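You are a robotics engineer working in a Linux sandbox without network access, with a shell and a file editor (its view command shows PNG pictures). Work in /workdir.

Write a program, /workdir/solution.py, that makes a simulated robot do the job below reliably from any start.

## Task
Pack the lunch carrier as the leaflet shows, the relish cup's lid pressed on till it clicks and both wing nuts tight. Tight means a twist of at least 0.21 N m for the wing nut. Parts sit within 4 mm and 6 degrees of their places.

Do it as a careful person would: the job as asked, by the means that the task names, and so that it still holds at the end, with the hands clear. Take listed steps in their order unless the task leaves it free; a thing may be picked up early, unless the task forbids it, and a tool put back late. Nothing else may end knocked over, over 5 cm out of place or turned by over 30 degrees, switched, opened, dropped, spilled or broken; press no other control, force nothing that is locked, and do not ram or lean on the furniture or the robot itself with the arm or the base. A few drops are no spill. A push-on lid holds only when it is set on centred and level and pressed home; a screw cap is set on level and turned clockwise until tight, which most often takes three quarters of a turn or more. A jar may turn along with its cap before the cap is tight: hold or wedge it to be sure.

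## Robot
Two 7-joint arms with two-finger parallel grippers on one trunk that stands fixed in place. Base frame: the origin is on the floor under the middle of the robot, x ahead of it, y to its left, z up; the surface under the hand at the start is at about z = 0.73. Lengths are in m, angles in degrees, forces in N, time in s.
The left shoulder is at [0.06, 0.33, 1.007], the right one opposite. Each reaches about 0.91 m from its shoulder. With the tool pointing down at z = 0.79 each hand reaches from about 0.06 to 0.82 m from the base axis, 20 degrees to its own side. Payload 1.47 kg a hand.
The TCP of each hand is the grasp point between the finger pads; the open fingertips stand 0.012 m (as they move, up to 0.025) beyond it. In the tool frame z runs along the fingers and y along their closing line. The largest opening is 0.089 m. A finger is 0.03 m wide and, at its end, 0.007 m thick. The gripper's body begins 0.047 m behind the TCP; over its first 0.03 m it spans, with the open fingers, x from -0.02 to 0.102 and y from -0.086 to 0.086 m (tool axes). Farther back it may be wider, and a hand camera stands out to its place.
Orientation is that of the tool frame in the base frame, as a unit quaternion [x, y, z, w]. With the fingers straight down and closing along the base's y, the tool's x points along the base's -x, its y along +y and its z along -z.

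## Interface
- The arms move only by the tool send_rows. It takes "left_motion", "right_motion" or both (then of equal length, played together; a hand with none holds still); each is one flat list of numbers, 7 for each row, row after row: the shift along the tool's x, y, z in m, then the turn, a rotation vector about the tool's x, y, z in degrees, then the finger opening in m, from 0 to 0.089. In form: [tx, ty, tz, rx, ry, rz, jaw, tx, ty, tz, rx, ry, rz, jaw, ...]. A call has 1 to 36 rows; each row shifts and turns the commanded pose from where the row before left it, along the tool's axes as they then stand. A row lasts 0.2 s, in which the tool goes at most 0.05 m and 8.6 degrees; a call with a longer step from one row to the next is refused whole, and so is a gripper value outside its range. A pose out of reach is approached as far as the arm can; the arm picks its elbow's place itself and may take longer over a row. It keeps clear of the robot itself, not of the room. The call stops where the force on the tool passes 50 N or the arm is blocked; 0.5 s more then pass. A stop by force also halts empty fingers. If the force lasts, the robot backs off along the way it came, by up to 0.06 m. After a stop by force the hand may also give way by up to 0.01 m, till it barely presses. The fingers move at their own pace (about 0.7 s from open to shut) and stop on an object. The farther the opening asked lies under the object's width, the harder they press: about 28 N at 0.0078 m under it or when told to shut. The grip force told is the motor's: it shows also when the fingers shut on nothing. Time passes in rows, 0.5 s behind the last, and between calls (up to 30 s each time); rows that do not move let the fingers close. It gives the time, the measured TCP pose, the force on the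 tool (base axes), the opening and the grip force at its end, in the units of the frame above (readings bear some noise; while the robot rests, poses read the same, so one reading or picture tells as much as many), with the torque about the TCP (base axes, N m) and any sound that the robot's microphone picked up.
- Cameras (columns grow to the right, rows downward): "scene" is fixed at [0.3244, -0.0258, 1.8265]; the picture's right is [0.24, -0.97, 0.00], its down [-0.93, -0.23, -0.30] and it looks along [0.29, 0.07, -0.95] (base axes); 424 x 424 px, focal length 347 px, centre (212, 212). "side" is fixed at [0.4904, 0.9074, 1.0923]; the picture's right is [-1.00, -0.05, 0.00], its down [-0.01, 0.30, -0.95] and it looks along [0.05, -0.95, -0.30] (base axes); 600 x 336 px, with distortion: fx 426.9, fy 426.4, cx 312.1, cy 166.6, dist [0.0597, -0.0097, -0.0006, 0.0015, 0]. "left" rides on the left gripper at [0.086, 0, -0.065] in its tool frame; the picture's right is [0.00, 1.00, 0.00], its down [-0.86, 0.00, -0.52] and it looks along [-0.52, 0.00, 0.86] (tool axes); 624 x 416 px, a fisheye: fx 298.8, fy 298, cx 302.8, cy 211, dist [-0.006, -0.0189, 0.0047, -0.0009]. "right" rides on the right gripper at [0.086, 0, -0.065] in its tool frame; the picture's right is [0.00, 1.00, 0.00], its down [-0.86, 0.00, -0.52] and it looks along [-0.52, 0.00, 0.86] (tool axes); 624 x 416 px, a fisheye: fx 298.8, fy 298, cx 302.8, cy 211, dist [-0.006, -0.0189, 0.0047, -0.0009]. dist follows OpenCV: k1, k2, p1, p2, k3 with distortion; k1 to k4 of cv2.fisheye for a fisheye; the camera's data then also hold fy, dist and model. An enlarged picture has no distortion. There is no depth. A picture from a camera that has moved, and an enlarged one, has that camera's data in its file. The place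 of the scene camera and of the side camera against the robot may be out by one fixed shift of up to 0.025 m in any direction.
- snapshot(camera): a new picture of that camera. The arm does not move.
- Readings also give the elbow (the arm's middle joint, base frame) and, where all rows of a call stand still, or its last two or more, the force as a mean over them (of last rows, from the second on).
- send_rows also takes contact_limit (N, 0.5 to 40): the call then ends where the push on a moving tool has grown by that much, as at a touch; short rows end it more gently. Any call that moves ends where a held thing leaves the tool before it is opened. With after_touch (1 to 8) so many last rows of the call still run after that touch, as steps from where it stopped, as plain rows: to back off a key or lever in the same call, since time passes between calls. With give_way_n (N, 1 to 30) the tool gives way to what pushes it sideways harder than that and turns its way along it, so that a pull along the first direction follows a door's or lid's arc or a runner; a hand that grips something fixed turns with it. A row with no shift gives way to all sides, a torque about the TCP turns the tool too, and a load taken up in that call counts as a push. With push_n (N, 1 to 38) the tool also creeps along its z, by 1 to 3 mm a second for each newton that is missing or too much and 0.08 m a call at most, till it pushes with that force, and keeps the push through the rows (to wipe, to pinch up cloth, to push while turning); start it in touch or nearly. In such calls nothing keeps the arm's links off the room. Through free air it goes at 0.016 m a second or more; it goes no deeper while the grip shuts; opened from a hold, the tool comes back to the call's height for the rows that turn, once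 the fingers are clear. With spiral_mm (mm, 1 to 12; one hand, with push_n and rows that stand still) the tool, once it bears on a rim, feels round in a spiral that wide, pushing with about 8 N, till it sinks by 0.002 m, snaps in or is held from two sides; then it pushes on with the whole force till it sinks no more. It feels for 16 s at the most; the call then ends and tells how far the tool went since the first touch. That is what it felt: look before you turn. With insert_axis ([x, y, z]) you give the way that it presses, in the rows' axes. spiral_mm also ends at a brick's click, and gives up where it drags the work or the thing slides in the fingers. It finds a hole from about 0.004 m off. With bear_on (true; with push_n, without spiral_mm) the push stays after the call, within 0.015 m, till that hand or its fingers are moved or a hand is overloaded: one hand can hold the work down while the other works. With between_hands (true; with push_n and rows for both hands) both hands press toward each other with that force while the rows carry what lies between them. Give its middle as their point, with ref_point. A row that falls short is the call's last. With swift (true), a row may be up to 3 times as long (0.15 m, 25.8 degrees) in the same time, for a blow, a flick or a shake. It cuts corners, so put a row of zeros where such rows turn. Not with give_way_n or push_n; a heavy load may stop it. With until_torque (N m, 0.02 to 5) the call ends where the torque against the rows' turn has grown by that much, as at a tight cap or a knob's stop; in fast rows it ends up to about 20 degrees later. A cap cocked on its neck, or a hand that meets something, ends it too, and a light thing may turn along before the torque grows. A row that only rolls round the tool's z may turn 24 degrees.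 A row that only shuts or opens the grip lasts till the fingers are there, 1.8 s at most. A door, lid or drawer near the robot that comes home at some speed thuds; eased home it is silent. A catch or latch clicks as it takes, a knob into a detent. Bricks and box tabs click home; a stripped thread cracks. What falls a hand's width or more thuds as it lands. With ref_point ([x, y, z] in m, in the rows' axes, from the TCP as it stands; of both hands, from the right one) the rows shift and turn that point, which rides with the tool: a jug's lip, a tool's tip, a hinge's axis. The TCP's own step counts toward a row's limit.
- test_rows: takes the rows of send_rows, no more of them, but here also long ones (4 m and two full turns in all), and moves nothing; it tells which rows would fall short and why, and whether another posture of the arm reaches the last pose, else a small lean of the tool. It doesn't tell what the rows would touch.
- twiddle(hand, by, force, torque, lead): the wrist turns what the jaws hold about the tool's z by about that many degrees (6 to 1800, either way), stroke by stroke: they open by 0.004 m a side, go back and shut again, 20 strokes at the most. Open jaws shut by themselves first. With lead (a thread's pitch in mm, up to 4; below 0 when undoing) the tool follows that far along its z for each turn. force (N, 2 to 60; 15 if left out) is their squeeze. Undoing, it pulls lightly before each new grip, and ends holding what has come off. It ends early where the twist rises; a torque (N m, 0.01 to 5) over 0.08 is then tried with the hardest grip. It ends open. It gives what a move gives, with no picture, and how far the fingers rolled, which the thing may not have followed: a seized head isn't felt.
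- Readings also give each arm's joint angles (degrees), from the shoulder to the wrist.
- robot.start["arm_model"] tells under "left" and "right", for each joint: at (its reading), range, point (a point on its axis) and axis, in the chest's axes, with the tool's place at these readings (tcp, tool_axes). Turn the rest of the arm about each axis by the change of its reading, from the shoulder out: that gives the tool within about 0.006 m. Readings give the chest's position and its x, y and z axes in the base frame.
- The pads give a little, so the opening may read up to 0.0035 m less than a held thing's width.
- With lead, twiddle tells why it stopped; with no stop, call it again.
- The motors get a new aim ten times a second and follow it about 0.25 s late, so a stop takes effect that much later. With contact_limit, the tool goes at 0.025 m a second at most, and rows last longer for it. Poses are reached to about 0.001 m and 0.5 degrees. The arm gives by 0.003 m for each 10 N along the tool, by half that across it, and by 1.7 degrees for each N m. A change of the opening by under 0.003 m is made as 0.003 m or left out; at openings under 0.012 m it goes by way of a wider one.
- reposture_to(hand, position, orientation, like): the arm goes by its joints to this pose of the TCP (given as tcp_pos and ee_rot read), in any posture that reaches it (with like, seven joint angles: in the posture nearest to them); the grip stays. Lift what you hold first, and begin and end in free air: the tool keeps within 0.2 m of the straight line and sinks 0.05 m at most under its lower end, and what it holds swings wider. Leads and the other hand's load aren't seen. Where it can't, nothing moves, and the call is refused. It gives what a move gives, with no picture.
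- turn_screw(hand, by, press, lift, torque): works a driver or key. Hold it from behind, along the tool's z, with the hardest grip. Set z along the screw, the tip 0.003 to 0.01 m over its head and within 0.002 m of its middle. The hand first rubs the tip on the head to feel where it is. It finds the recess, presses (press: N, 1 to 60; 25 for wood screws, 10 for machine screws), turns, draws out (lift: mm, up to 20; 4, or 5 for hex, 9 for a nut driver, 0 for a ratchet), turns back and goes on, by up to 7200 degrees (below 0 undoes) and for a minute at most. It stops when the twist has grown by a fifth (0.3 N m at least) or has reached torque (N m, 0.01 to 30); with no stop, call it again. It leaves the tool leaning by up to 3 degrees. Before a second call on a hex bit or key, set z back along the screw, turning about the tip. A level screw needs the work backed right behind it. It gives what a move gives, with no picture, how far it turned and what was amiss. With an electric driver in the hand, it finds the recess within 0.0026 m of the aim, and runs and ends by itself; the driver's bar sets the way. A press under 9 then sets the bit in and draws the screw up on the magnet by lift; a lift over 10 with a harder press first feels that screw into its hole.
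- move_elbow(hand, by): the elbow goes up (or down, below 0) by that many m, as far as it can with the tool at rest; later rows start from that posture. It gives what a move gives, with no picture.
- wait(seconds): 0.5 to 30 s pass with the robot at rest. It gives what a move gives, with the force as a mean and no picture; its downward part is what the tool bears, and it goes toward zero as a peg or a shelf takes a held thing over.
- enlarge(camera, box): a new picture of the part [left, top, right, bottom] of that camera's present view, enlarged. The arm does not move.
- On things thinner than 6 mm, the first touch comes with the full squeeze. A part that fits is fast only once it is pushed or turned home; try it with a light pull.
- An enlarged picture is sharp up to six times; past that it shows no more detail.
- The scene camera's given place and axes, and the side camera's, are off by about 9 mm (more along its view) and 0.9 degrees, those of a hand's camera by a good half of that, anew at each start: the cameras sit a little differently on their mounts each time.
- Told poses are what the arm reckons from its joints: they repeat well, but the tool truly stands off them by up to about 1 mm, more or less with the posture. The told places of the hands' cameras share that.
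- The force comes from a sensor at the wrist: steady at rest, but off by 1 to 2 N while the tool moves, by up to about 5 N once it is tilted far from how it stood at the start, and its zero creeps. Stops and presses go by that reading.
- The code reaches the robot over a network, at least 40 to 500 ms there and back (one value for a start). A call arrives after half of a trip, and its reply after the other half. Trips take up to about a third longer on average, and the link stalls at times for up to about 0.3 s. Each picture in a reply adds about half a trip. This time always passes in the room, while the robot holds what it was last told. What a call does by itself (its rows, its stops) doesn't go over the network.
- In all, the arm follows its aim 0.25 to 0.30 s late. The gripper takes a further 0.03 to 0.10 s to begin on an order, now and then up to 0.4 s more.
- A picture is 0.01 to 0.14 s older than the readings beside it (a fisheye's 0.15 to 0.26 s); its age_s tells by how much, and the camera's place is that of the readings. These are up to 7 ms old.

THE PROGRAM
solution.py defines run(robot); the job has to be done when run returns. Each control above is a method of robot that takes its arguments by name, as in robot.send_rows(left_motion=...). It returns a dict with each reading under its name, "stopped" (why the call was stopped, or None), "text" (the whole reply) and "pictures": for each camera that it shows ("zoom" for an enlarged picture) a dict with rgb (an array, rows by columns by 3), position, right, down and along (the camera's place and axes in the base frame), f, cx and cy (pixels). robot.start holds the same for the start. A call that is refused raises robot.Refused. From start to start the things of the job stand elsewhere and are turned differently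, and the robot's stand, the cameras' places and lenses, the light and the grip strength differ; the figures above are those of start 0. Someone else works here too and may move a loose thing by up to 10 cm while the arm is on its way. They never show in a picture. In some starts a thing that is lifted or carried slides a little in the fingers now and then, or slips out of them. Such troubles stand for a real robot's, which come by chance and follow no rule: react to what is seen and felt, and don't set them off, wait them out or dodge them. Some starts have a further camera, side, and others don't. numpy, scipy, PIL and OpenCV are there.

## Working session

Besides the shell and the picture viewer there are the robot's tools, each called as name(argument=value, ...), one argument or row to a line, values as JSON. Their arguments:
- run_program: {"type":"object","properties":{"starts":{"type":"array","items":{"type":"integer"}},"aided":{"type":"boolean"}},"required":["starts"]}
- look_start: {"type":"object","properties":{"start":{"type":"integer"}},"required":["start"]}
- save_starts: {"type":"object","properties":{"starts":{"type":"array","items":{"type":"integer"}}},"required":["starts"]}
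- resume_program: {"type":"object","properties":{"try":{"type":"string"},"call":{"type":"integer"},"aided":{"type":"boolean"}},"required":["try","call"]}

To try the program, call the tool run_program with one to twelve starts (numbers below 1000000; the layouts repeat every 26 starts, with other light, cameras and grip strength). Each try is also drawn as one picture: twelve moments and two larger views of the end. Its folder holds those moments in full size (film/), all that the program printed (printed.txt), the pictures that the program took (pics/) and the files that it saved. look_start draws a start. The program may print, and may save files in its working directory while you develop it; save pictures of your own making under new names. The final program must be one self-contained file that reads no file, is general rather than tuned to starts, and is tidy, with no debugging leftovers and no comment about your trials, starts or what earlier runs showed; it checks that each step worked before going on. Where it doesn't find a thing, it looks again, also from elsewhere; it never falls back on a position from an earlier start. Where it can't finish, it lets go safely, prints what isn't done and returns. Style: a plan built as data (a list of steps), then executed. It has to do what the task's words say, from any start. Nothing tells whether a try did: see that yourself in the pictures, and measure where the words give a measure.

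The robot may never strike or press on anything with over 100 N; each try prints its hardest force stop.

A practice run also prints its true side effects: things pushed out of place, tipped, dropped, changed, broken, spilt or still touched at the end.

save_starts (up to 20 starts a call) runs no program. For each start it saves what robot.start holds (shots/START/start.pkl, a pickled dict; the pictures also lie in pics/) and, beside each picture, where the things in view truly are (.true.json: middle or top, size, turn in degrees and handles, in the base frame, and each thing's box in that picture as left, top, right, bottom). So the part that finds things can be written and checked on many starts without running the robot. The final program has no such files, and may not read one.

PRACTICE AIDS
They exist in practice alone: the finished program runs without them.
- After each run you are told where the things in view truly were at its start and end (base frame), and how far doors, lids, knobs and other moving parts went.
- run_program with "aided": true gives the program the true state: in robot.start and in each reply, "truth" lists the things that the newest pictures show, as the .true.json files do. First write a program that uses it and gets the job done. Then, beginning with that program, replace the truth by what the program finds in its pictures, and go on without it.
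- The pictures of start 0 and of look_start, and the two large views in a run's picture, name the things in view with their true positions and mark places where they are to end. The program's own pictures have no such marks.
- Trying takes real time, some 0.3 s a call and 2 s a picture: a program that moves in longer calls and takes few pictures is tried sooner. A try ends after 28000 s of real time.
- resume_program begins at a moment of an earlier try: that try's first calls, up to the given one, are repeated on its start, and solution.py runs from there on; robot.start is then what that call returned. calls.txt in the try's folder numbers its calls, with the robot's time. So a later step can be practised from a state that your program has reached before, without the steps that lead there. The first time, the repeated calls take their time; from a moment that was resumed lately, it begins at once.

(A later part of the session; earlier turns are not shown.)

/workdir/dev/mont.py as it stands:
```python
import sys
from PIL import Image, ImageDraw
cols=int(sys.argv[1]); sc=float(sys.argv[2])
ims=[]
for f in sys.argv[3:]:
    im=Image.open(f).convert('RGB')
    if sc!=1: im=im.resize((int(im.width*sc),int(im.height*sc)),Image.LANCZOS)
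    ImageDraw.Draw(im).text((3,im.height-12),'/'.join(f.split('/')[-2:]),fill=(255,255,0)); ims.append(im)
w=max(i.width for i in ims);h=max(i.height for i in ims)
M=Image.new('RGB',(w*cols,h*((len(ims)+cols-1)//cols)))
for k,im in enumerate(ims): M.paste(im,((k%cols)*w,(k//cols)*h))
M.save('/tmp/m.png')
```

View /workdir/runs/040_start146/film.png

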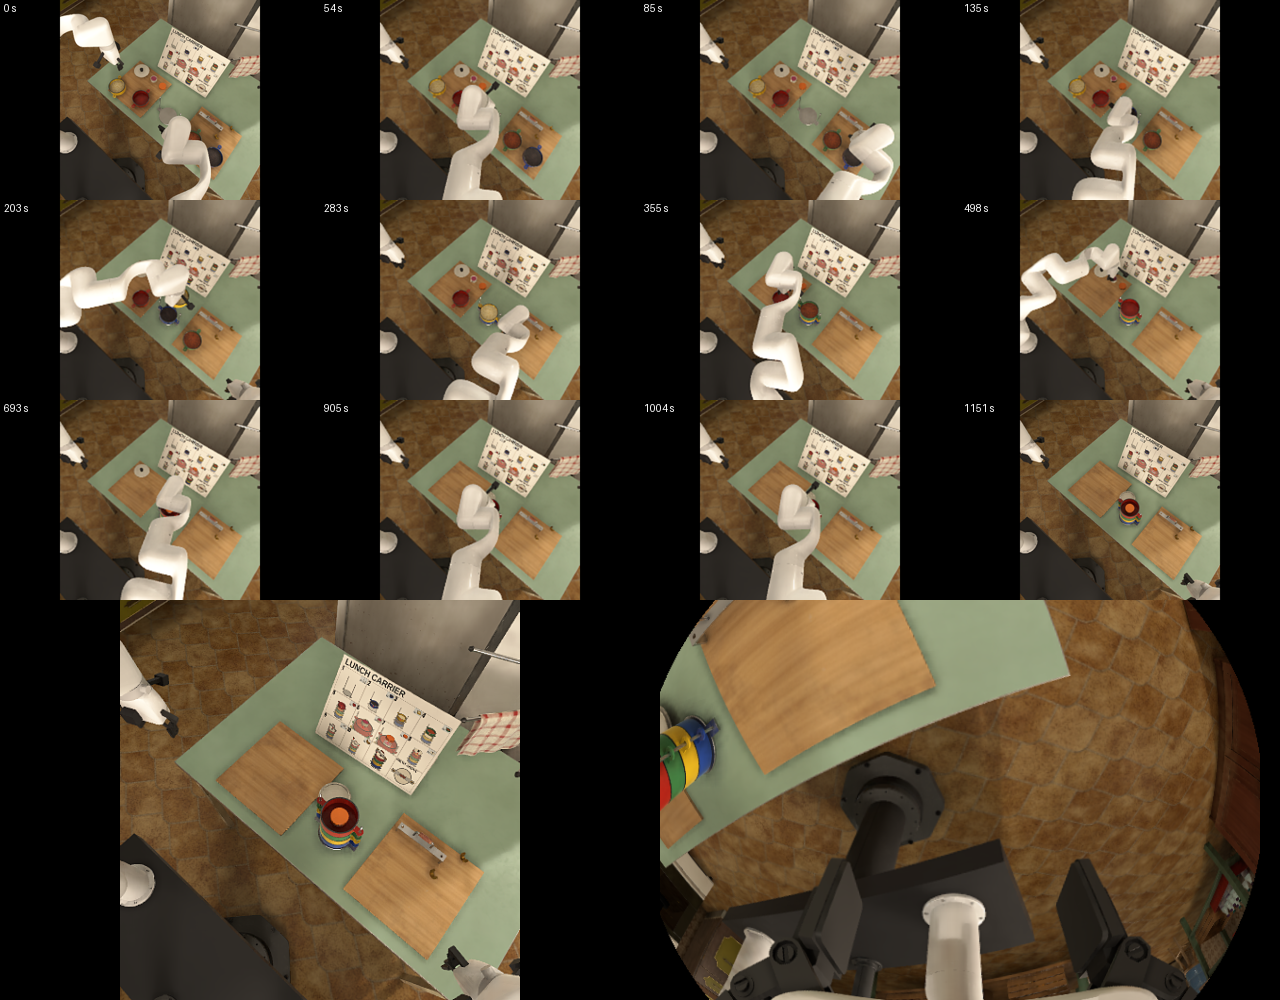

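```bash
cd /workdir/runs/040_start146; python ../../dev/mont.py 3 0.9 v0450.jpg v0456.jpg v0460.jpg v0471.jpg v0541.jpg v0544.jpg; sed -n 440,446p log.txt | cut -c1-260
```

```text
546 983.5 send_rows l rows22 {} tcp=[0.6198, 0.3204, 0.9987] ee_=[0.985, 0.002, 0.173, 0.005] for=[-1.5, 0.7, -0.1] wri=[-0.11, -0.2, -0.02] ope=0.0884 gra=0.0 joi=[23.9, 2.8, -23.3, 115.4, 1.9, 42.1, -0.2] 
547 984.4 send_rows l rows1 {} tcp=[0.6201, 0.3203, 0.9988] ee_=[0.985, 0.002, 0.173, 0.005] for=[-1.5, 0.6, -0.2] wri=[-0.09, -0.19, -0.02] ope=0.0884 gra=0.0 joi=[23.9, 2.9, -23.3, 115.4, 1.9, 42.1, -0.1] 
548 985.6 wait l rows0 {'seconds': 0.5} tcp=[0.62, 0.3203, 0.9988] ee_=[0.985, 0.002, 0.173, 0.005] for=[-1.4, 0.9, -0.1] wri=[-0.12, -0.19, -0.03] ope=0.0884 gra=0.0 joi=[23.9, 2.9, -23.3, 115.4, 1.9, 42.1, -0.1] 
550 991.1 send_rows l rows11 {} tcp=[0.42, 0.4819, 1.0275] ee_=[0.981, 0.195, 0.0, 0.004] for=[-1.1, 0.9, 0.2] wri=[-0.12, -0.16, 0.01] ope=0.0884 gra=0.1 joi=[13.4, -20.3, -31.6, 124.0, -10.4, 73.8, 9.0] 
551 992.1 send_rows l rows1 {} tcp=[0.4202, 0.4814, 1.028] ee_=[0.981, 0.195, 0.0, 0.004] for=[-1.3, 1.1, 0.1] wri=[-0.16, -0.19, 0.01] ope=0.0884 gra=0.0 joi=[13.5, -20.2, -31.5, 123.9, -10.4, 73.8, 9.0] 
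552 995.2 send_rows r rows12 {} tcp=[0.6214, -0.2598, 1.0005] ee_=[0.985, -0.002, 0.174, -0.002] for=[0.4, -0.6, -0.1] wri=[0.09, 0.05, 0.04] ope=0.0888 gra=0.1 joi=[36.0, 4.1, -28.8, 113.9, -0.7, 42.7, 8.3] 
553 996.1 send_rows r rows1 {} tcp=[0.6205, -0.2605, 1.0006] ee_=[0.985, -0.003, 0.174, -0.002] for=[0.7, -0.4, 0.0] wri=[0.05, 0.09, 0.02] ope=0.0888 gra=0.1 joi=[36.0, 3.9, -28.8, 114.1, -0.8, 42.6, 8.4] 
```

View /tmp/m.png

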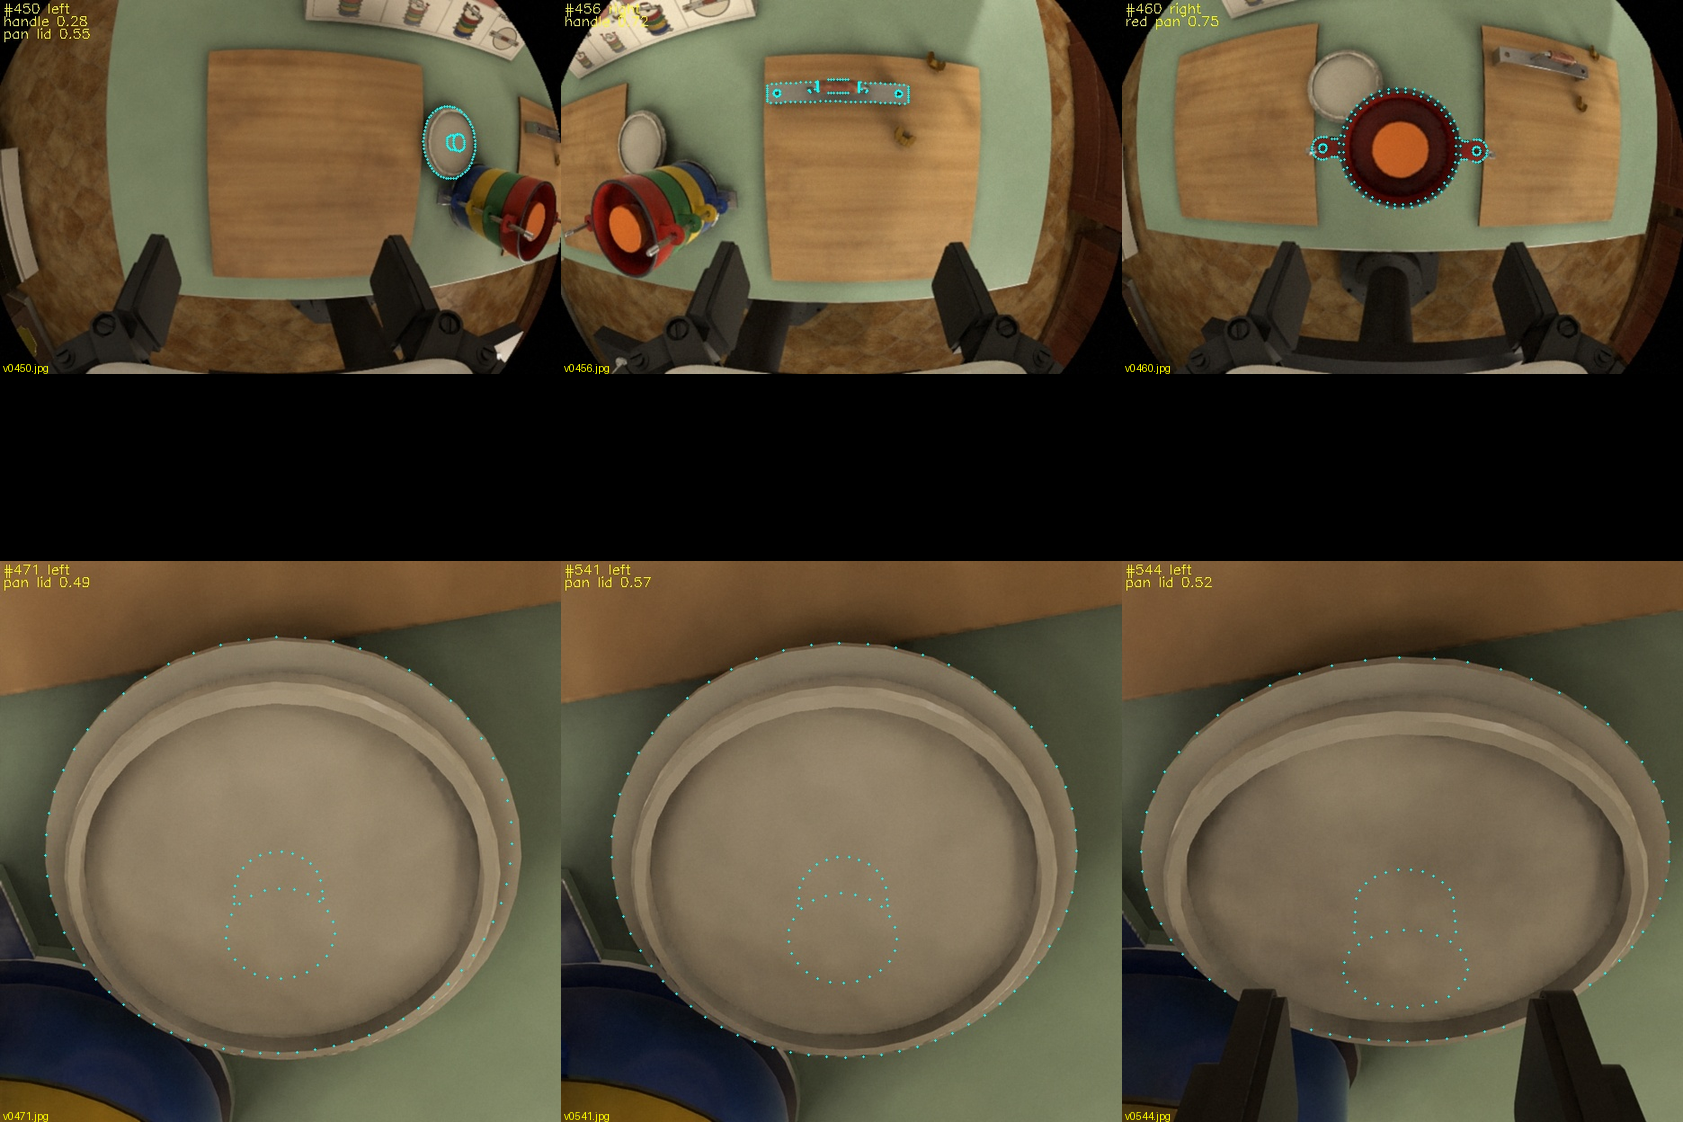

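```bash
cd /workdir; ls; wc -l src/*; cat build.sh; cat src/25_parts*
```

```text
__pycache__
build.sh
dev
pics
runs
shots
solution.py
src
start0
  228 src/10_geometry.py
   37 src/20_gripper.py
  181 src/25_parts.py
  217 src/30_vision.py
  155 src/35_finding.py
  274 src/40_hand.py
  134 src/45_grips.py
  749 src/50_job.py
   64 src/60_plan.py
 2039 total
#!/bin/bash
# usage: build.sh [dev files...]  -> solution.py
cd /workdir; cat src/*.py "$@" > solution.py; python -m py_compile solution.py && wc -l solution.py


# ---------------------------------------------------------------- the parts (own axes: z up from the foot, in mm)

SIDES = (-1, 1)
ROD_X, ROD_TOP = 74, 200


def toppled(height, radius):
    """How a round part rests upside down, and how on its side."""
    return [[pose(height * MM * Z, rot(X, 180))], [pose(np.array([0, height / 2, radius]) * MM, rot(X, 90))]]


class Shape:
    """What a part looks like. plan is a flat outline by which it is searched for, period its symmetry in degrees
    (0 if it is round), patch some points of its own colour and grain (mm) the size of its details. fallen holds
    groups of like poses in which it can rest on a level top other than upright."""

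    period, colour, solids, grain, fallen = 180, None, [], 2.0, []
    marks = patch = np.zeros((1, 3))

    @property
    def leeway(self):
        return leeway(4, 4, 3, 4 if self.period else 0)

    def paint(self, eye):
        """Some points on the side that faces the eye, and their colour."""
        return self.patch, self.colour

    def outline(self, eye):
        edges = self.edges(eye)
        return edges[~hidden(self.solids, eye, edges[:, :3])]

    def skin(self):
        return np.vstack([solid.skin() for solid in self.solids])


class Rod(Shape):
    """The threaded end of a rod, with its axes at the tip."""

    name, period, grain, leeway = "rod", 0, 0.3, leeway(1, 1, 0, 0)
    profile = [(2, 0), (2.45, -1)] + [ring for k in range(1, 7) for ring in ((3.02, -k - 0.5), (2.55, -k - 1))]

    def edges(self, eye):
        front = np.degrees(np.arctan2(eye[1], eye[0]))
        if angle_between(eye, Z) < 65:
            grazed = np.degrees(np.arccos(max(-1, -0.57 * eye[2] / (np.hypot(*eye[:2]) + 1e-9))))
            rims = [arc((0, 0, -1.8), 3.03, 1 + int(grazed / 15 - 6.5), front + s * 95, front + s * grazed)
                    for s in SIDES]
            bevels = [placed(turn(Z, front + s * grazed), line((3.03, 0, -1.8), (2, 0, 0), 4))
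                      for s in SIDES if grazed < 170]
            return np.vstack([arc((0, 0, 0), 2, 20), *rims, *bevels, flanks(eye, 0, 3.03, (-13, -3), 7),
                              flanks(eye, 0, 3, (-40, -17), 4), near_arc(eye, 3, -13.8, 6)])
        across = rot(Z, front) @ Y
        teeth = [line(s * r * across + z * Z, s * r2 * across + z2 * Z, 5 if z == 0 else 1)
                 for s in SIDES for (r, z), (r2, z2) in zip(self.profile, self.profile[1:])]
        top = front if eye[2] < 0 else front + 180
        return np.vstack(teeth + [arc((0, 0, 0), 2, 14, top - 70, top + 70)]
                         + [arc((0, 0, z), r, 3, front - 60, front + 60) for r, z in self.profile[2::2]])


class Frame(Shape):
    name, leeway = "frame", leeway(4, 1, 0, 4)
    plan = np.vstack([arc((0, 0, 3), 60, 20, a, a + 140) for a in (20, 200)]
                     + [line((s * 62, t * 13, 3), (s * 85, t * 13, 3), 6) for s in SIDES for t in SIDES]
                     + [line((s * 86, -11, 3), (s * 86, 11, 3), 6) for s in SIDES])
    solids = ([Drum(59.5, (0, 2.5)), Box((-85.5, 85.5), (-12.5, 12.5), (0, 2.5))]
              + [Drum(2.7, (0, ROD_TOP), s * ROD_X) for s in SIDES])

    def edges(self, eye):
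        return np.vstack([self.plan] + [flanks(eye, s * ROD_X, 3, (15, ROD_TOP - 2), 10) for s in SIDES])


class Pan(Shape):
    marks = grid([-ROD_X, ROD_X], [0], [28]) * MM
    plan = np.vstack([arc((0, 0, 41), 56.1, 44), arc((0, 0, 41), 52.1, 44)]
                     + [arc((s * ROD_X, 0, 34), 4.12, 12) for s in SIDES]
                     + [arc((s * ROD_X, 0, 34), 10.97, 16, 90 * (1 - s) - 115, 90 * (1 - s) + 115) for s in SIDES]
                     + [line((s * 58, t * 8.9, 34), (s * 66, t * 8.9, 34), 3) for s in SIDES for t in SIDES])
    patch = np.vstack([arc((s * ROD_X, 0, 34), 7.5, 12) for s in SIDES])[:, :3]
    solids = ([Bowl(55.6, (4, 40.7), 52, 6), Drum(51, (0, 4))] + [Drum(10.7, (28, 33.8), s * ROD_X) for s in SIDES]
              + [Box((s * 55, s * 70), (-8.7, 8.7), (28, 33.8)) for s in SIDES])

    def __init__(self, name, colour):
        self.name, self.colour = name, colour

    def edges(self, eye):
        return np.vstack([self.plan, flanks(eye, 0, 55.7, (8, 26), 4), near_arc(eye, 55.7, 4.4, 12)])


class Cup(Shape):
    name, period, colour, fallen = "relish cup", 0, (150, 50, 80), toppled(24, 23)
    plan = np.vstack([arc((0, 0, 24), 22.95, 32), arc((0, 0, 24), 20.4, 32)])
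    patch = arc((0, 0, 20), 9, 16)[:, :3]
    solids = [Drum(22.8, (2.2, 23.8)), Drum(20.8, (0.2, 2.2))]

    def paint(self, eye):
        return (self.patch, self.colour) if angle_between(eye, Z) < 70 else (self.patch - 16 * MM * Z, (200, 185, 165))

    def edges(self, eye):
        return np.vstack([self.plan, flanks(eye, 0, 23, (4, 22), 6), arc((0, 0, 2), 23, 34), arc((0, 0, 0), 21, 30)])


class CupLid(Shape):
    name, period, colour, fallen = "relish cup lid", 0, (210, 95, 30), toppled(12, 26.5)
    plan = arc((0, 0, 11.1), 26.45, 48)
    patch = arc((0, 0, 8), 12, 16)[:, :3]
    solids = [Drum(26.2, (0.2, 10.9))]

    def paint(self, eye):
        return self.patch, self.colour if eye[2] > 0 else (165, 85, 45)

    def edges(self, eye):
        return np.vstack([self.plan, flanks(eye, 0, 26.5, (1, 10), 4)] + [arc((0, 0, 0), r, 44) for r in (26.5, 23.2)])


class PanLid(Shape):
    name, period, colour = "pan lid", 0, (200, 190, 170)
    plan = arc((0, 0, 7.9), 55.9, 64)
    patch = arc((0, 0, 8), 38, 24)[:, :3]
    solids = [Drum(55.5, (4, 7.7)), Drum(51, (0, 4)), Drum(10.5, (8, 24)), Drum(12.2, (24, 26.8))]

    def edges(self, eye):
        return np.vstack([self.plan, arc((0, 0, 27), 12.4, 24), flanks(eye, 0, 10.7, (10, 22), 4),
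                          near_arc(eye, 10.7, 8.7, 12)])


class Handle(Shape):
    name, colour = "handle", (140, 75, 55)
    fallen = [[turn(X, droop) @ pose((0, 33 * MM, 12 * MM), rot(X, 90)) for droop in (0, 9, 18, -12)]]
    marks = grid([-ROD_X, ROD_X], [0], [31]) * MM
    plan = np.vstack([line((-84, s * 12, 35), (84, s * 12, 35), 28) for s in SIDES]
                     + [line((s * 85.9, -11, 35), (s * 85.9, 11, 35), 8) for s in SIDES]
                     + [arc((s * ROD_X, 0, 35), 4, 16) for s in SIDES])
    patch = line((-16, 0, 73), (16, 0, 73), 12)[:, :3]
    solids = ([Box((-85.7, 85.7), (-11.8, 11.8), (31, 34.8)), Box((-20.5, 20.5), (-5.5, 5.5), (66.5, 77.5)),
               Box((-32, 32), (-2.5, 2.5), (69, 75))]
              + [Box((s * 81, s * 85.7), (-11.8, 11.8), (0, 31)) for s in SIDES]
              + [Drum(2.6, (35, 70), s * 30) for s in SIDES])

    def edges(self, eye):
        to = eye / MM - (0, 0, 72)
        angles = np.arctan2(to[2], to[1]) + np.array(SIDES) * np.arccos(min(1, 7.4 / np.hypot(*to[1:])))
        wood = [line((-12, y, 72 + z), (12, y, 72 + z), 8) for y, z in 7.4 * np.c_[np.cos(angles), np.sin(angles)]]
        for s in SIDES:
            middle = np.degrees(np.arctan2(to[1], -to[2])) + 180 * (s * to[0] > 21)
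            end = pose((s * 21.4 * MM, 0, 72 * MM), rot(Y, 90))
            wood.append(placed(end, arc(0, 6.3, 14, middle - 65, middle + 65)))
        face = np.sign(to[1]) * 11.9
        side = [line((-79, face, 31), (79, face, 31), 20)] + [line((s * x, face, 2), (s * x, face, 29), 6)
                                                              for s in SIDES for x in (81.9, 85.9)]
        posts = [flanks(eye, s * 30, 2.9, (42, 62), 4) for s in SIDES]
        return np.vstack([self.plan] + wood + posts + (side if abs(unit(to)[1]) > 0.6 else []))


class Nut(Shape):
    colour, grain, leeway = (145, 105, 35), 0.9, leeway(4, 4, 5, 10)
    fallen = [[pose((0, 9.5 * MM, height * MM), rot(X, tilt) @ rot(Z, roll))
               for height, tilt, roll in ((7, 90, -17), (7, 90, 0), (7, 90, 17), (10.2, 116, 0))]]
    wing = [(4.6, 0.3), (11, 0.3), (16, 7.1), (16, 16.3), (14.3, 18.7), (10.8, 18.7), (8.3, 17.1), (4.6, 7.6)]
    patch = grid([-13, -11, -9, 9, 11, 13], [0], [7, 10, 13]) * MM

    def __init__(self, name):
        self.name = name
        self.solids = [Drum(6.85, (0.1, 8.9))] + [Plate([(s * x * 0.99, z) for x, z in self.wing], 1.75) for s in SIDES]
        self.fixed = np.vstack(
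            [arc((0, 0, z), 7, 8, a, a + 130) for z in (0, 9) for a in (25, 205)]
            + [line((s * a[0], y, a[1]), (s * b[0], y, b[1]), n) for s in SIDES for y in (-1.88, 1.88)
               for a, b, n in zip(self.wing, self.wing[1:], (2, 5, 6, 1, 2, 1, 6))]
            + [line((s * 6.75, y, 1), (s * 6.75, y, 8), 3) for s in SIDES for y in (-1.95, 1.95)])

    def edges(self, eye):
        return np.vstack([self.fixed, flanks(eye, 0, 7, (0.5, 8.5), 4)] + [arc((0, 0, z), 3.27, 12) for z in (0, 9)])


ROD, FRAME, CUP, CUP_LID, PAN_LID, HANDLE = Rod(), Frame(), Cup(), CupLid(), PanLid(), Handle()
NUTS = [Nut("first wing nut"), Nut("second wing nut")]
BLUE, YELLOW = Pan("blue pan", (40, 60, 140)), Pan("yellow pan", (215, 165, 35))
GREEN, RED = Pan("green pan", (60, 120, 70)), Pan("red pan", (160, 40, 35))
PANS = [BLUE, YELLOW, GREEN, RED]
```

```bash
cd /workdir; cat src/10_geometry* src/20_gripper*
```

```text
import contextlib
import functools
import itertools
import re
from dataclasses import dataclass, replace

import cv2
import numpy as np
from scipy.spatial.transform import Rotation

MM = 0.001
X, Y, Z = np.eye(3)


# ---------------------------------------------------------------- geometry

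def unit(v):
    return np.asarray(v, float) / (np.linalg.norm(v, axis=-1, keepdims=True) + 1e-12)


def rot(axis, degrees):
    return Rotation.from_rotvec(unit(axis) * degrees, degrees=True).as_matrix()


def pose(place=(0, 0, 0), axes=np.eye(3)):
    T = np.eye(4)
    T[:3, :3], T[:3, 3] = axes, place
    return T


def turn(axis, degrees):
    return pose(axes=rot(axis, degrees))


def inv(T):
    return pose(-T[:3, :3].T @ T[:3, 3], T[:3, :3].T)


def carry(T, points):
    return np.asarray(points, float) @ T[:3, :3].T + T[:3, 3]


def shifted(T, by):
    return pose(by) @ T


def twist(v):
    return pose(v[:3], Rotation.from_rotvec(v[3:]).as_matrix())


def untwist(T):
    return np.r_[T[:3, 3], Rotation.from_matrix(T[:3, :3]).as_rotvec()]


def gap(A, B):
    """Distance (m) and angle (degrees) between two poses."""
    v = untwist(inv(A) @ B)
    return np.linalg.norm(v[:3]), np.degrees(np.linalg.norm(v[3:]))


def angle_between(a, b):
    return np.degrees(np.arccos(np.clip(unit(a) @ unit(b), -1, 1)))


def wrap(degrees, period=360):
    return (degrees + period / 2) % period - period / 2


def yaw_of(T):
    return np.degrees(np.arctan2(T[1, 0], T[0, 0]))


def tilt_of(T):
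    return np.degrees(np.arccos(np.clip(T[2, 2], -1, 1)))


def level(place, yaw):
    return pose(place, rot(Z, yaw))


def levelled(T):
    return level(T[:3, 3], yaw_of(T))


def flat(v):
    return np.array([v[0], v[1], 0.0])


def blend(A, B, share):
    v = untwist(inv(A) @ B)
    return A @ twist(v * share)


def leeway(shift, rise, tilt, yaw):
    """How far a fit may leave its guess, in mm and degrees of the thing's own axes."""
    return np.r_[np.array([shift, shift, rise]) * MM, np.radians([tilt, tilt, yaw])] + 1e-7


def grid(*axes):
    return np.stack(np.meshgrid(*axes, indexing="ij"), -1).reshape(-1, len(axes))


def span(half, step):
    n = int(round(half / step))
    return np.arange(-n, n + 1) * step


class Convex:
    """A convex solid: the points with normals @ point <= offsets."""

    def __init__(self, normals, offsets):
        self.normals, self.offsets = normals, offsets

    def blocks(self, eye, points):
        rays = points - eye
        rates = rays @ self.normals.T + 1e-12
        cuts = (self.offsets - self.normals @ eye) / rates
        enter, leave = np.where(rates < 0, cuts, 0).max(1), np.where(rates > 0, cuts, 1).min(1)
        return (np.minimum(leave, 1) - np.maximum(enter, 0)) * np.linalg.norm(rays, axis=1) > 0.4 * MM


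class Box(Convex):
    """A solid box, given by its ranges in mm."""

    def __init__(self, x, y, z):
        self.low, self.high = np.sort(np.array([x, y, z], float) * MM, axis=1).T
        super().__init__(np.vstack([np.eye(3), -np.eye(3)]), np.r_[self.high, -self.low])

    def distance(self, points):
        out = np.maximum(self.low - points, points - self.high)
        return np.linalg.norm(np.maximum(out, 0), axis=1) + np.minimum(out.max(1), 0)

    def skin(self, step=6 * MM):
        points = grid(*[np.linspace(a, b, int((b - a) / step) + 2) for a, b in zip(self.low, self.high)])
        return points[self.distance(points) > -1e-6]


class Plate(Convex):
    """A convex polygon in the xz plane, with a thickness to both sides; given in mm."""

    def __init__(self, corners, half):
        self.corners = np.array([(x, y, z) for y in (-half, half) for x, z in corners]) * MM
        ring = self.corners[:len(corners)]
        normals = unit(np.cross(np.roll(ring, -1, 0) - ring, Y))
        normals *= np.sign(((ring - ring.mean(0)) * normals).sum(1))[:, None]
        super().__init__(np.vstack([normals, Y, -Y]), np.r_[(normals * ring).sum(1), half * MM, half * MM])

    def skin(self):
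        return self.corners


class Drum:
    """A solid upright cylinder, given in mm."""

    def __init__(self, radius, z, x=0):
        self.radius, self.z, self.centre = radius * MM, np.array(z) * MM, np.array([x * MM, 0])

    def blocks(self, eye, points):
        rays = points - eye + 1e-12
        start = eye[:2] - self.centre
        a, b = (rays[:, :2] ** 2).sum(1), rays[:, :2] @ start
        root = np.sqrt(np.maximum(b * b - a * (start @ start - self.radius ** 2), 0))
        ends = np.sort((self.z[:, None] - eye[2]) / rays[:, 2], axis=0)
        enter, leave = np.maximum((-b - root) / a, ends[0]), np.minimum((-b + root) / a, ends[1])
        return (np.minimum(leave, 1) - np.maximum(enter, 0)) * np.linalg.norm(rays, axis=1) > 0.4 * MM

    def skin(self, step=6 * MM):
        a = np.linspace(0, 2 * np.pi, int(2 * np.pi * self.radius / step) + 4, endpoint=False)
        ring = self.centre + self.radius * np.c_[np.cos(a), np.sin(a)]
        heights = np.linspace(*self.z, int(np.ptp(self.z) / step) + 2)
        return np.vstack([np.c_[ring, np.full(len(a), z)] for z in heights])


class Bowl(Drum):
    """A drum that can be seen into from above, within the inner radius and down to its floor."""

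    def __init__(self, radius, z, inner, floor):
        super().__init__(radius, z)
        self.inner, self.floor = inner * MM, floor * MM

    def blocks(self, eye, points):
        mouth = eye + (points - eye) * (self.z[1] - eye[2]) / (points[:, 2:] - eye[2] + 1e-12)
        within = np.maximum(np.hypot(*mouth[:, :2].T), np.hypot(*points[:, :2].T)) < self.inner
        return super().blocks(eye, points) & ~(within & (points[:, 2] > self.floor))


def hidden(solids, eye, points):
    out = np.zeros(len(points), bool)
    for solid in solids:
        out |= solid.blocks(eye, points)
    return out


# Outlines are arrays with a row for each point: its place, then its tangent. They are given in mm.

def arc(centre, radius, n, start=0, end=360):
    a = np.radians(start + (np.arange(n) + 0.5) * (end - start) / n)
    out = np.c_[np.cos(a), np.sin(a), 0 * a]
    return np.c_[(centre + radius * out) * MM, np.cross(Z, out)]


def line(a, b, n):
    a, b = np.array(a, float), np.array(b, float)
    return np.c_[(a + (np.arange(n)[:, None] + 0.5) / n * (b - a)) * MM, np.tile(unit(b - a), (n, 1))]


def flanks(eye, x, radius, z, n):
    """The two side lines of an upright cylinder, as seen from eye."""
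    to = eye[:2] / MM - (x, 0)
    far = np.linalg.norm(to)
    if far < 1.5 * radius:
        return np.zeros((0, 6))
    angles = np.arctan2(to[1], to[0]) + np.array([-1, 1]) * np.arccos(radius / far)
    feet = [(x + radius * np.cos(a), radius * np.sin(a)) for a in angles]
    return np.vstack([line((*foot, z[0]), (*foot, z[1]), n) for foot in feet])


def near_arc(eye, radius, z, n):
    """The part of a circle round the z axis that faces the eye."""
    far = np.hypot(*eye[:2]) / MM
    if far < 1.15 * radius:
        return np.zeros((0, 6))
    middle, half = np.degrees(np.arctan2(eye[1], eye[0])), np.degrees(np.arccos(radius / far))
    return arc((0, 0, z), radius, n, middle - half, middle + half)


def placed(T, outline):
    return np.c_[carry(T, outline[:, :3]), outline[:, 3:] @ T[:3, :3].T]


# ---------------------------------------------------------------- the gripper

WIDE_OPEN = 0.089
CAMERA_MOUNT = pose((0.0864, 0, -0.0644), rot(Y, -31.15) @ rot(Z, 90))


def fingertip(opening):
    """How far the fingertips stand beyond the TCP; the linkage draws them back as it opens."""
    return np.sqrt(0.055 ** 2 - (opening / 2 - 0.0089) ** 2) - 0.0305


def finger_solids(opening, margin=0.0):
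    inner, tip, m = opening / 2 / MM, fingertip(opening) / MM, margin
    return [Box((-wide - m, wide + m), (side * (inner + near - m), side * (inner + far + m)), (back, tip - short + m))
            for side in (-1, 1)
            for wide, near, far, back, short in ((15.8, 0, 7, tip - 40, 0), (8, 0, 14, tip - 40, 10),
                                                 (17, 0, 23, -50, 37), (12, 0, 44, -85, 52))]


BODY_SOLIDS = [Box((-24, 24), (-53, 53), (-75, -46)), Box((-31, 31), (-53, 53), (-115, -75)),
               Box((-42, 42), (-53, 53), (-200, -115)), Box((-59, -30), (-20, 20), (-125, -76))]
CAMERA_SOLIDS = [Box((70, 112), (-20, 20), (-100, -52)), Box((30, 80), (-12, 12), (-135, -80))]


def finger_outline(opening):
    """The edges of the fingers that the hand's own camera sees against the background."""
    tip, parts = fingertip(opening) / MM - 0.2, []
    for side in (-1, 1):
        def at(x, out, back):
            return x, side * (opening / 2 / MM + out), tip - back

        parts += [line(at(-14.6, 0.05, 3), at(-14.6, 0.05, 33), 16), line(at(15.8, 3, 1), at(15.8, 5.2, 1), 4),
                  line(at(15.8, 7.06, 3), at(15.8, 7.06, 10), 6), line(at(-11, 0.05, 0), at(11, 0.05, 0), 10),
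                  line(at(7.6, 14.1, 16), at(7.6, 14.1, 35), 12), line(at(7.6, 11.5, 9.87), at(7.6, 13.5, 9.87), 4)]
    return np.vstack(parts)
```

```bash
cd /workdir; cat src/30_vision*
```

```text
# ---------------------------------------------------------------- pictures and model fitting

def sample(image, pixels):
    flat_pixels = np.clip(pixels.reshape(-1, 2), -9, 9999).astype(np.float32)
    count = len(flat_pixels)
    rows = np.resize(flat_pixels, (count // 1024 + 1, 1024, 2))
    values = cv2.remap(image, rows, None, cv2.INTER_LINEAR, borderMode=cv2.BORDER_REPLICATE)
    return values.reshape(-1, *image.shape[2:])[:count].reshape(*pixels.shape[:-1], *image.shape[2:])


def edge_field(image, blur):
    """Edge directions as doubled angles, of length near 1 on clear edges and near 0 elsewhere."""
    image = cv2.GaussianBlur(image, (0, 0), max(0.5, blur / 2))
    gx, gy = (cv2.Sobel(image, cv2.CV_32F, *d, scale=1 / 8) for d in ((1, 0), (0, 1)))
    xx, yy, xy = (cv2.GaussianBlur(v.sum(2), (0, 0), blur) for v in (gx * gx, gy * gy, gx * gy))
    return np.dstack([xx - yy, 2 * xy]) / (xx + yy + 9 / max(1, blur) ** 1.5)[..., None]


def doubled(n):
    return np.stack([n[..., 0] ** 2 - n[..., 1] ** 2, 2 * n[..., 0] * n[..., 1]], -1)


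def peaks(scores, count, apart):
    """The (row, column) of the highest few peaks of a map."""
    scores, found = scores.copy(), []
    for _ in range(count):
        row, column = np.unravel_index(scores.argmax(), scores.shape)
        found.append((row, column))
        cv2.circle(scores, (int(column), int(row)), apart, -9, -1)
    return found


class View:
    """A hand camera's picture, with the poses of the tool and the camera when it was taken."""

    def __init__(self, picture, mount, opening):
        axes = Rotation.from_matrix(np.c_[picture["right"], picture["down"], picture["along"]]).as_matrix()
        self.tool = pose(picture["position"], axes) @ inv(CAMERA_MOUNT)
        self.camera = self.tool @ mount
        self.opening = opening
        self.rgb = picture["rgb"]
        self.focal = np.array([picture["f"], picture.get("fy", picture["f"])])
        self.centre = np.array([picture["cx"], picture["cy"]]) - 0.5
        self.lens = picture["dist"] if picture.get("model") == "fisheye" else None
        self.size = np.array(self.rgb.shape[1::-1])
        self.image = cv2.GaussianBlur(16 * np.sqrt(self.rgb.astype(np.float32) + 4), (0, 0), 0.8)
        self.fields, self.screens = {}, []

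    @property
    def eye(self):
        return self.camera[:3, 3]

    def project(self, points):
        p = carry(inv(self.camera), points)
        if self.lens is None:
            return self.centre + self.focal * p[..., :2] / np.maximum(p[..., 2:], 1e-4)
        r = np.linalg.norm(p[..., :2], axis=-1, keepdims=True) + 1e-12
        a = np.arctan2(r, p[..., 2:])
        bent = a * np.polyval([*self.lens[::-1], 1], np.minimum(a, 1.5) ** 2)
        return self.centre + self.focal * p[..., :2] / r * bent

    def scale(self, point):
        """Pixels for each metre at a point."""
        return self.focal[0] / np.linalg.norm(point - self.eye)

    def inside(self, pixels, border=3):
        return ((pixels > border) & (pixels < self.size - border)).all(-1)

    def behind_hand(self, points):
        back = inv(self.tool)
        solids = finger_solids(self.opening, 0.5) + BODY_SOLIDS[:2]
        return hidden(solids, carry(back, self.eye), carry(back, points))

    def clear(self, points, own=None):
        """Which points are in the picture, and behind neither the hand nor a screen (shape, pose) other than own."""
        keep = self.inside(self.project(points)) & ~self.behind_hand(points)
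        for shape, at in self.screens:
            if shape is not own:
                keep &= ~hidden(shape.solids, carry(inv(at), self.eye), carry(inv(at), points))
        return keep

    def normals(self, outline):
        pixels = self.project(outline[..., :3])
        along = unit(self.project(outline[..., :3] + 1e-4 * outline[..., 3:]) - pixels)
        return pixels, along[..., ::-1] * (1, -1)

    def colour(self, points):
        """The middle colour of those points that are in sight, or None."""
        points = points[self.clear(points)]
        return np.median(sample(self.rgb, self.project(points)), axis=0) if len(points) > 2 else None

    def field(self, blur):
        blur = round(2 * max(blur, 0.5)) / 2
        if blur not in self.fields:
            self.fields[blur] = edge_field(self.image, blur)
        return self.fields[blur]

    def agreement(self, outline, blur):
        """For each outline point, how well the picture has an edge along it (1 at best, 0 by chance)."""
        pixels, n = self.normals(outline)
        return (sample(self.field(blur), pixels) * doubled(n)).sum(-1) * self.inside(pixels)

    def edges(self, outline, reach):
        """The clearest near edge across each outline point: its pixel, the normal, and whether there is one."""
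        pixels, n = self.normals(outline)
        steps = span(reach + 1, 0.5)
        across = pixels[:, None] + steps[:, None] * n[:, None]
        profile = sum(sample(self.image, across + k * n[:, None, ::-1] * (1, -1)) for k in (-1.5, 0, 1.5)) / 3
        slope = np.linalg.norm(profile[:, 2:] - profile[:, :-2], axis=2)
        before, here, after, steps = slope[:, :-2], slope[:, 1:-1], slope[:, 2:], steps[2:-2]
        merit = np.where((here >= before) & (here > after) & (here > 2), np.sqrt(here), 0)
        merit = merit * np.exp(-(steps / reach) ** 2)
        best = np.arange(len(outline)), merit.argmax(1)
        bend = np.minimum(before[best] - 2 * here[best] + after[best], -1e-6)
        offset = steps[best[1]] + np.clip(0.25 * (before[best] - after[best]) / bend, -0.5, 0.5)
        return pixels + offset[:, None] * n, n, (merit[best] > 0) & self.inside(pixels)


def solve(misses, x, sigma, soft):
    """Robust Gauss-Newton: makes misses(x) (pixels) small, while x stays within about sigma of zero."""
    for _ in range(5):
        r = misses(x)
        slopes = np.column_stack([(misses(x + 1e-6 * e) - r) / 1e-6 for e in np.eye(len(x))])
        weighted = slopes.T / (1 + (r / soft) ** 2)
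        x = x - np.linalg.solve(weighted @ slopes + np.diag(sigma ** -2.0), weighted @ r + x * sigma ** -2.0)
    return x


def seen_outline(shape, T, view):
    outline = shape.outline(carry(inv(T), view.eye))
    return outline[view.clear(carry(T, outline[:, :3]), shape)]


def match(shape, T, views):
    """How well the views show the shape at T: near 1 if they do, near 0 if not."""
    parts = [v.agreement(placed(T, seen_outline(shape, T, v)), 1) for v in views]
    values = np.concatenate(parts)
    return values.sum() / max(len(values), 30)


def refine(shape, guess, views, sigma, reaches=(2.0, 1.2, 0.7, 0.4)):
    """Draws a pose onto the edges in the views; reaches are the search widths in mm, round by round."""
    x = np.zeros(6)
    for reach in reaches:
        T, marks = guess @ twist(x), []
        for view in views:
            outline = seen_outline(shape, T, view)
            if len(outline) > 5:
                width = max(2.0, reach * MM * view.scale(carry(T, outline[:, :3].mean(0))))
                pixels, n, found = view.edges(placed(T, outline), width)
                marks.append((view, outline[found, :3], pixels[found], n[found]))
        if not marks:
            break

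        def misses(v):
            at = guess @ twist(v)
            return np.concatenate([((w.project(carry(at, p)) - q) * n).sum(1) for w, p, q, n in marks])

        x = solve(misses, x, sigma, max(0.7, width / 4))
    return guess @ twist(x)


def search(shape, poses, shifts, view, blur, keep=4, points=100):
    """Tries each pose at each shift and gives the best few that differ; blur (mm) is how loosely they must fit."""
    found = []
    for T in poses:
        middle = shifted(T, shifts.mean(0))
        outline = shape.outline(carry(inv(middle), view.eye))
        if np.ptp(shifts, axis=0).max() < 0.05:
            outline = seen_outline(shape, middle, view)
        if len(outline) < 8:
            continue
        outline = placed(T, outline[np.linspace(0, len(outline) - 1, min(points, len(outline))).astype(int)])
        width = blur * MM * view.scale(outline[:, :3].mean(0) + shifts.mean(0))
        scores = view.agreement(outline + np.c_[shifts, 0 * shifts][:, None], width).mean(1)
        for _ in range(keep):
            i = scores.argmax()
            found.append((scores[i], shifted(T, shifts[i])))
            scores[np.linalg.norm(shifts - shifts[i], axis=1) < 4 * blur * MM] = -1
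    best = []
    for _, T in sorted(found, key=lambda f: -f[0]):
        if all(gap(T, B)[0] > 3 * blur * MM or gap(T, B)[1] > 25 for B in best):
            best.append(T)
        if len(best) == keep:
            break
    return best


def find_mount(views):
    """The camera's true place on the hand, from the fingers in its pictures; and how well they fit."""
    outlines = [placed(view.tool, finger_outline(view.opening)) for view in views]
    mount, offset = CAMERA_MOUNT, np.zeros(3)
    for half, step in ((24 * MM, 3 * MM), (3 * MM, 0.75 * MM)):
        shifts = offset + grid(*[span(half, step)] * 3)
        scores = 0
        for view, outline in zip(views, outlines):
            view.camera = view.tool @ CAMERA_MOUNT
            moves = np.c_[shifts @ view.tool[:3, :3].T, 0 * shifts][:, None]
            scores = scores + view.agreement(outline - moves, 0.5 * step * view.scale(view.tool[:3, 3])).mean(1)
        offset = shifts[np.argmax(scores)]
    x, rough = np.zeros(6), shifted(CAMERA_MOUNT, offset)

    def misses(v):
        for view in views:
            view.camera = view.tool @ rough @ twist(v)
        return np.concatenate([((view.project(outline[:, :3]) - q) * n).sum(1) * found
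                               for view, outline, (q, n, found) in zip(views, outlines, marks)])

    for reach in (8, 5, 3, 2):
        for view in views:
            view.camera = view.tool @ rough @ twist(x)
        marks = [view.edges(outline, reach) for view, outline in zip(views, outlines)]
        x = solve(misses, x, leeway(10, 10, 0.6, 0.6), max(0.7, reach / 4))
    found = np.concatenate([m[2] for m in marks])
    return rough @ twist(x), np.mean(found & (np.abs(misses(x)) < 0.8))
```

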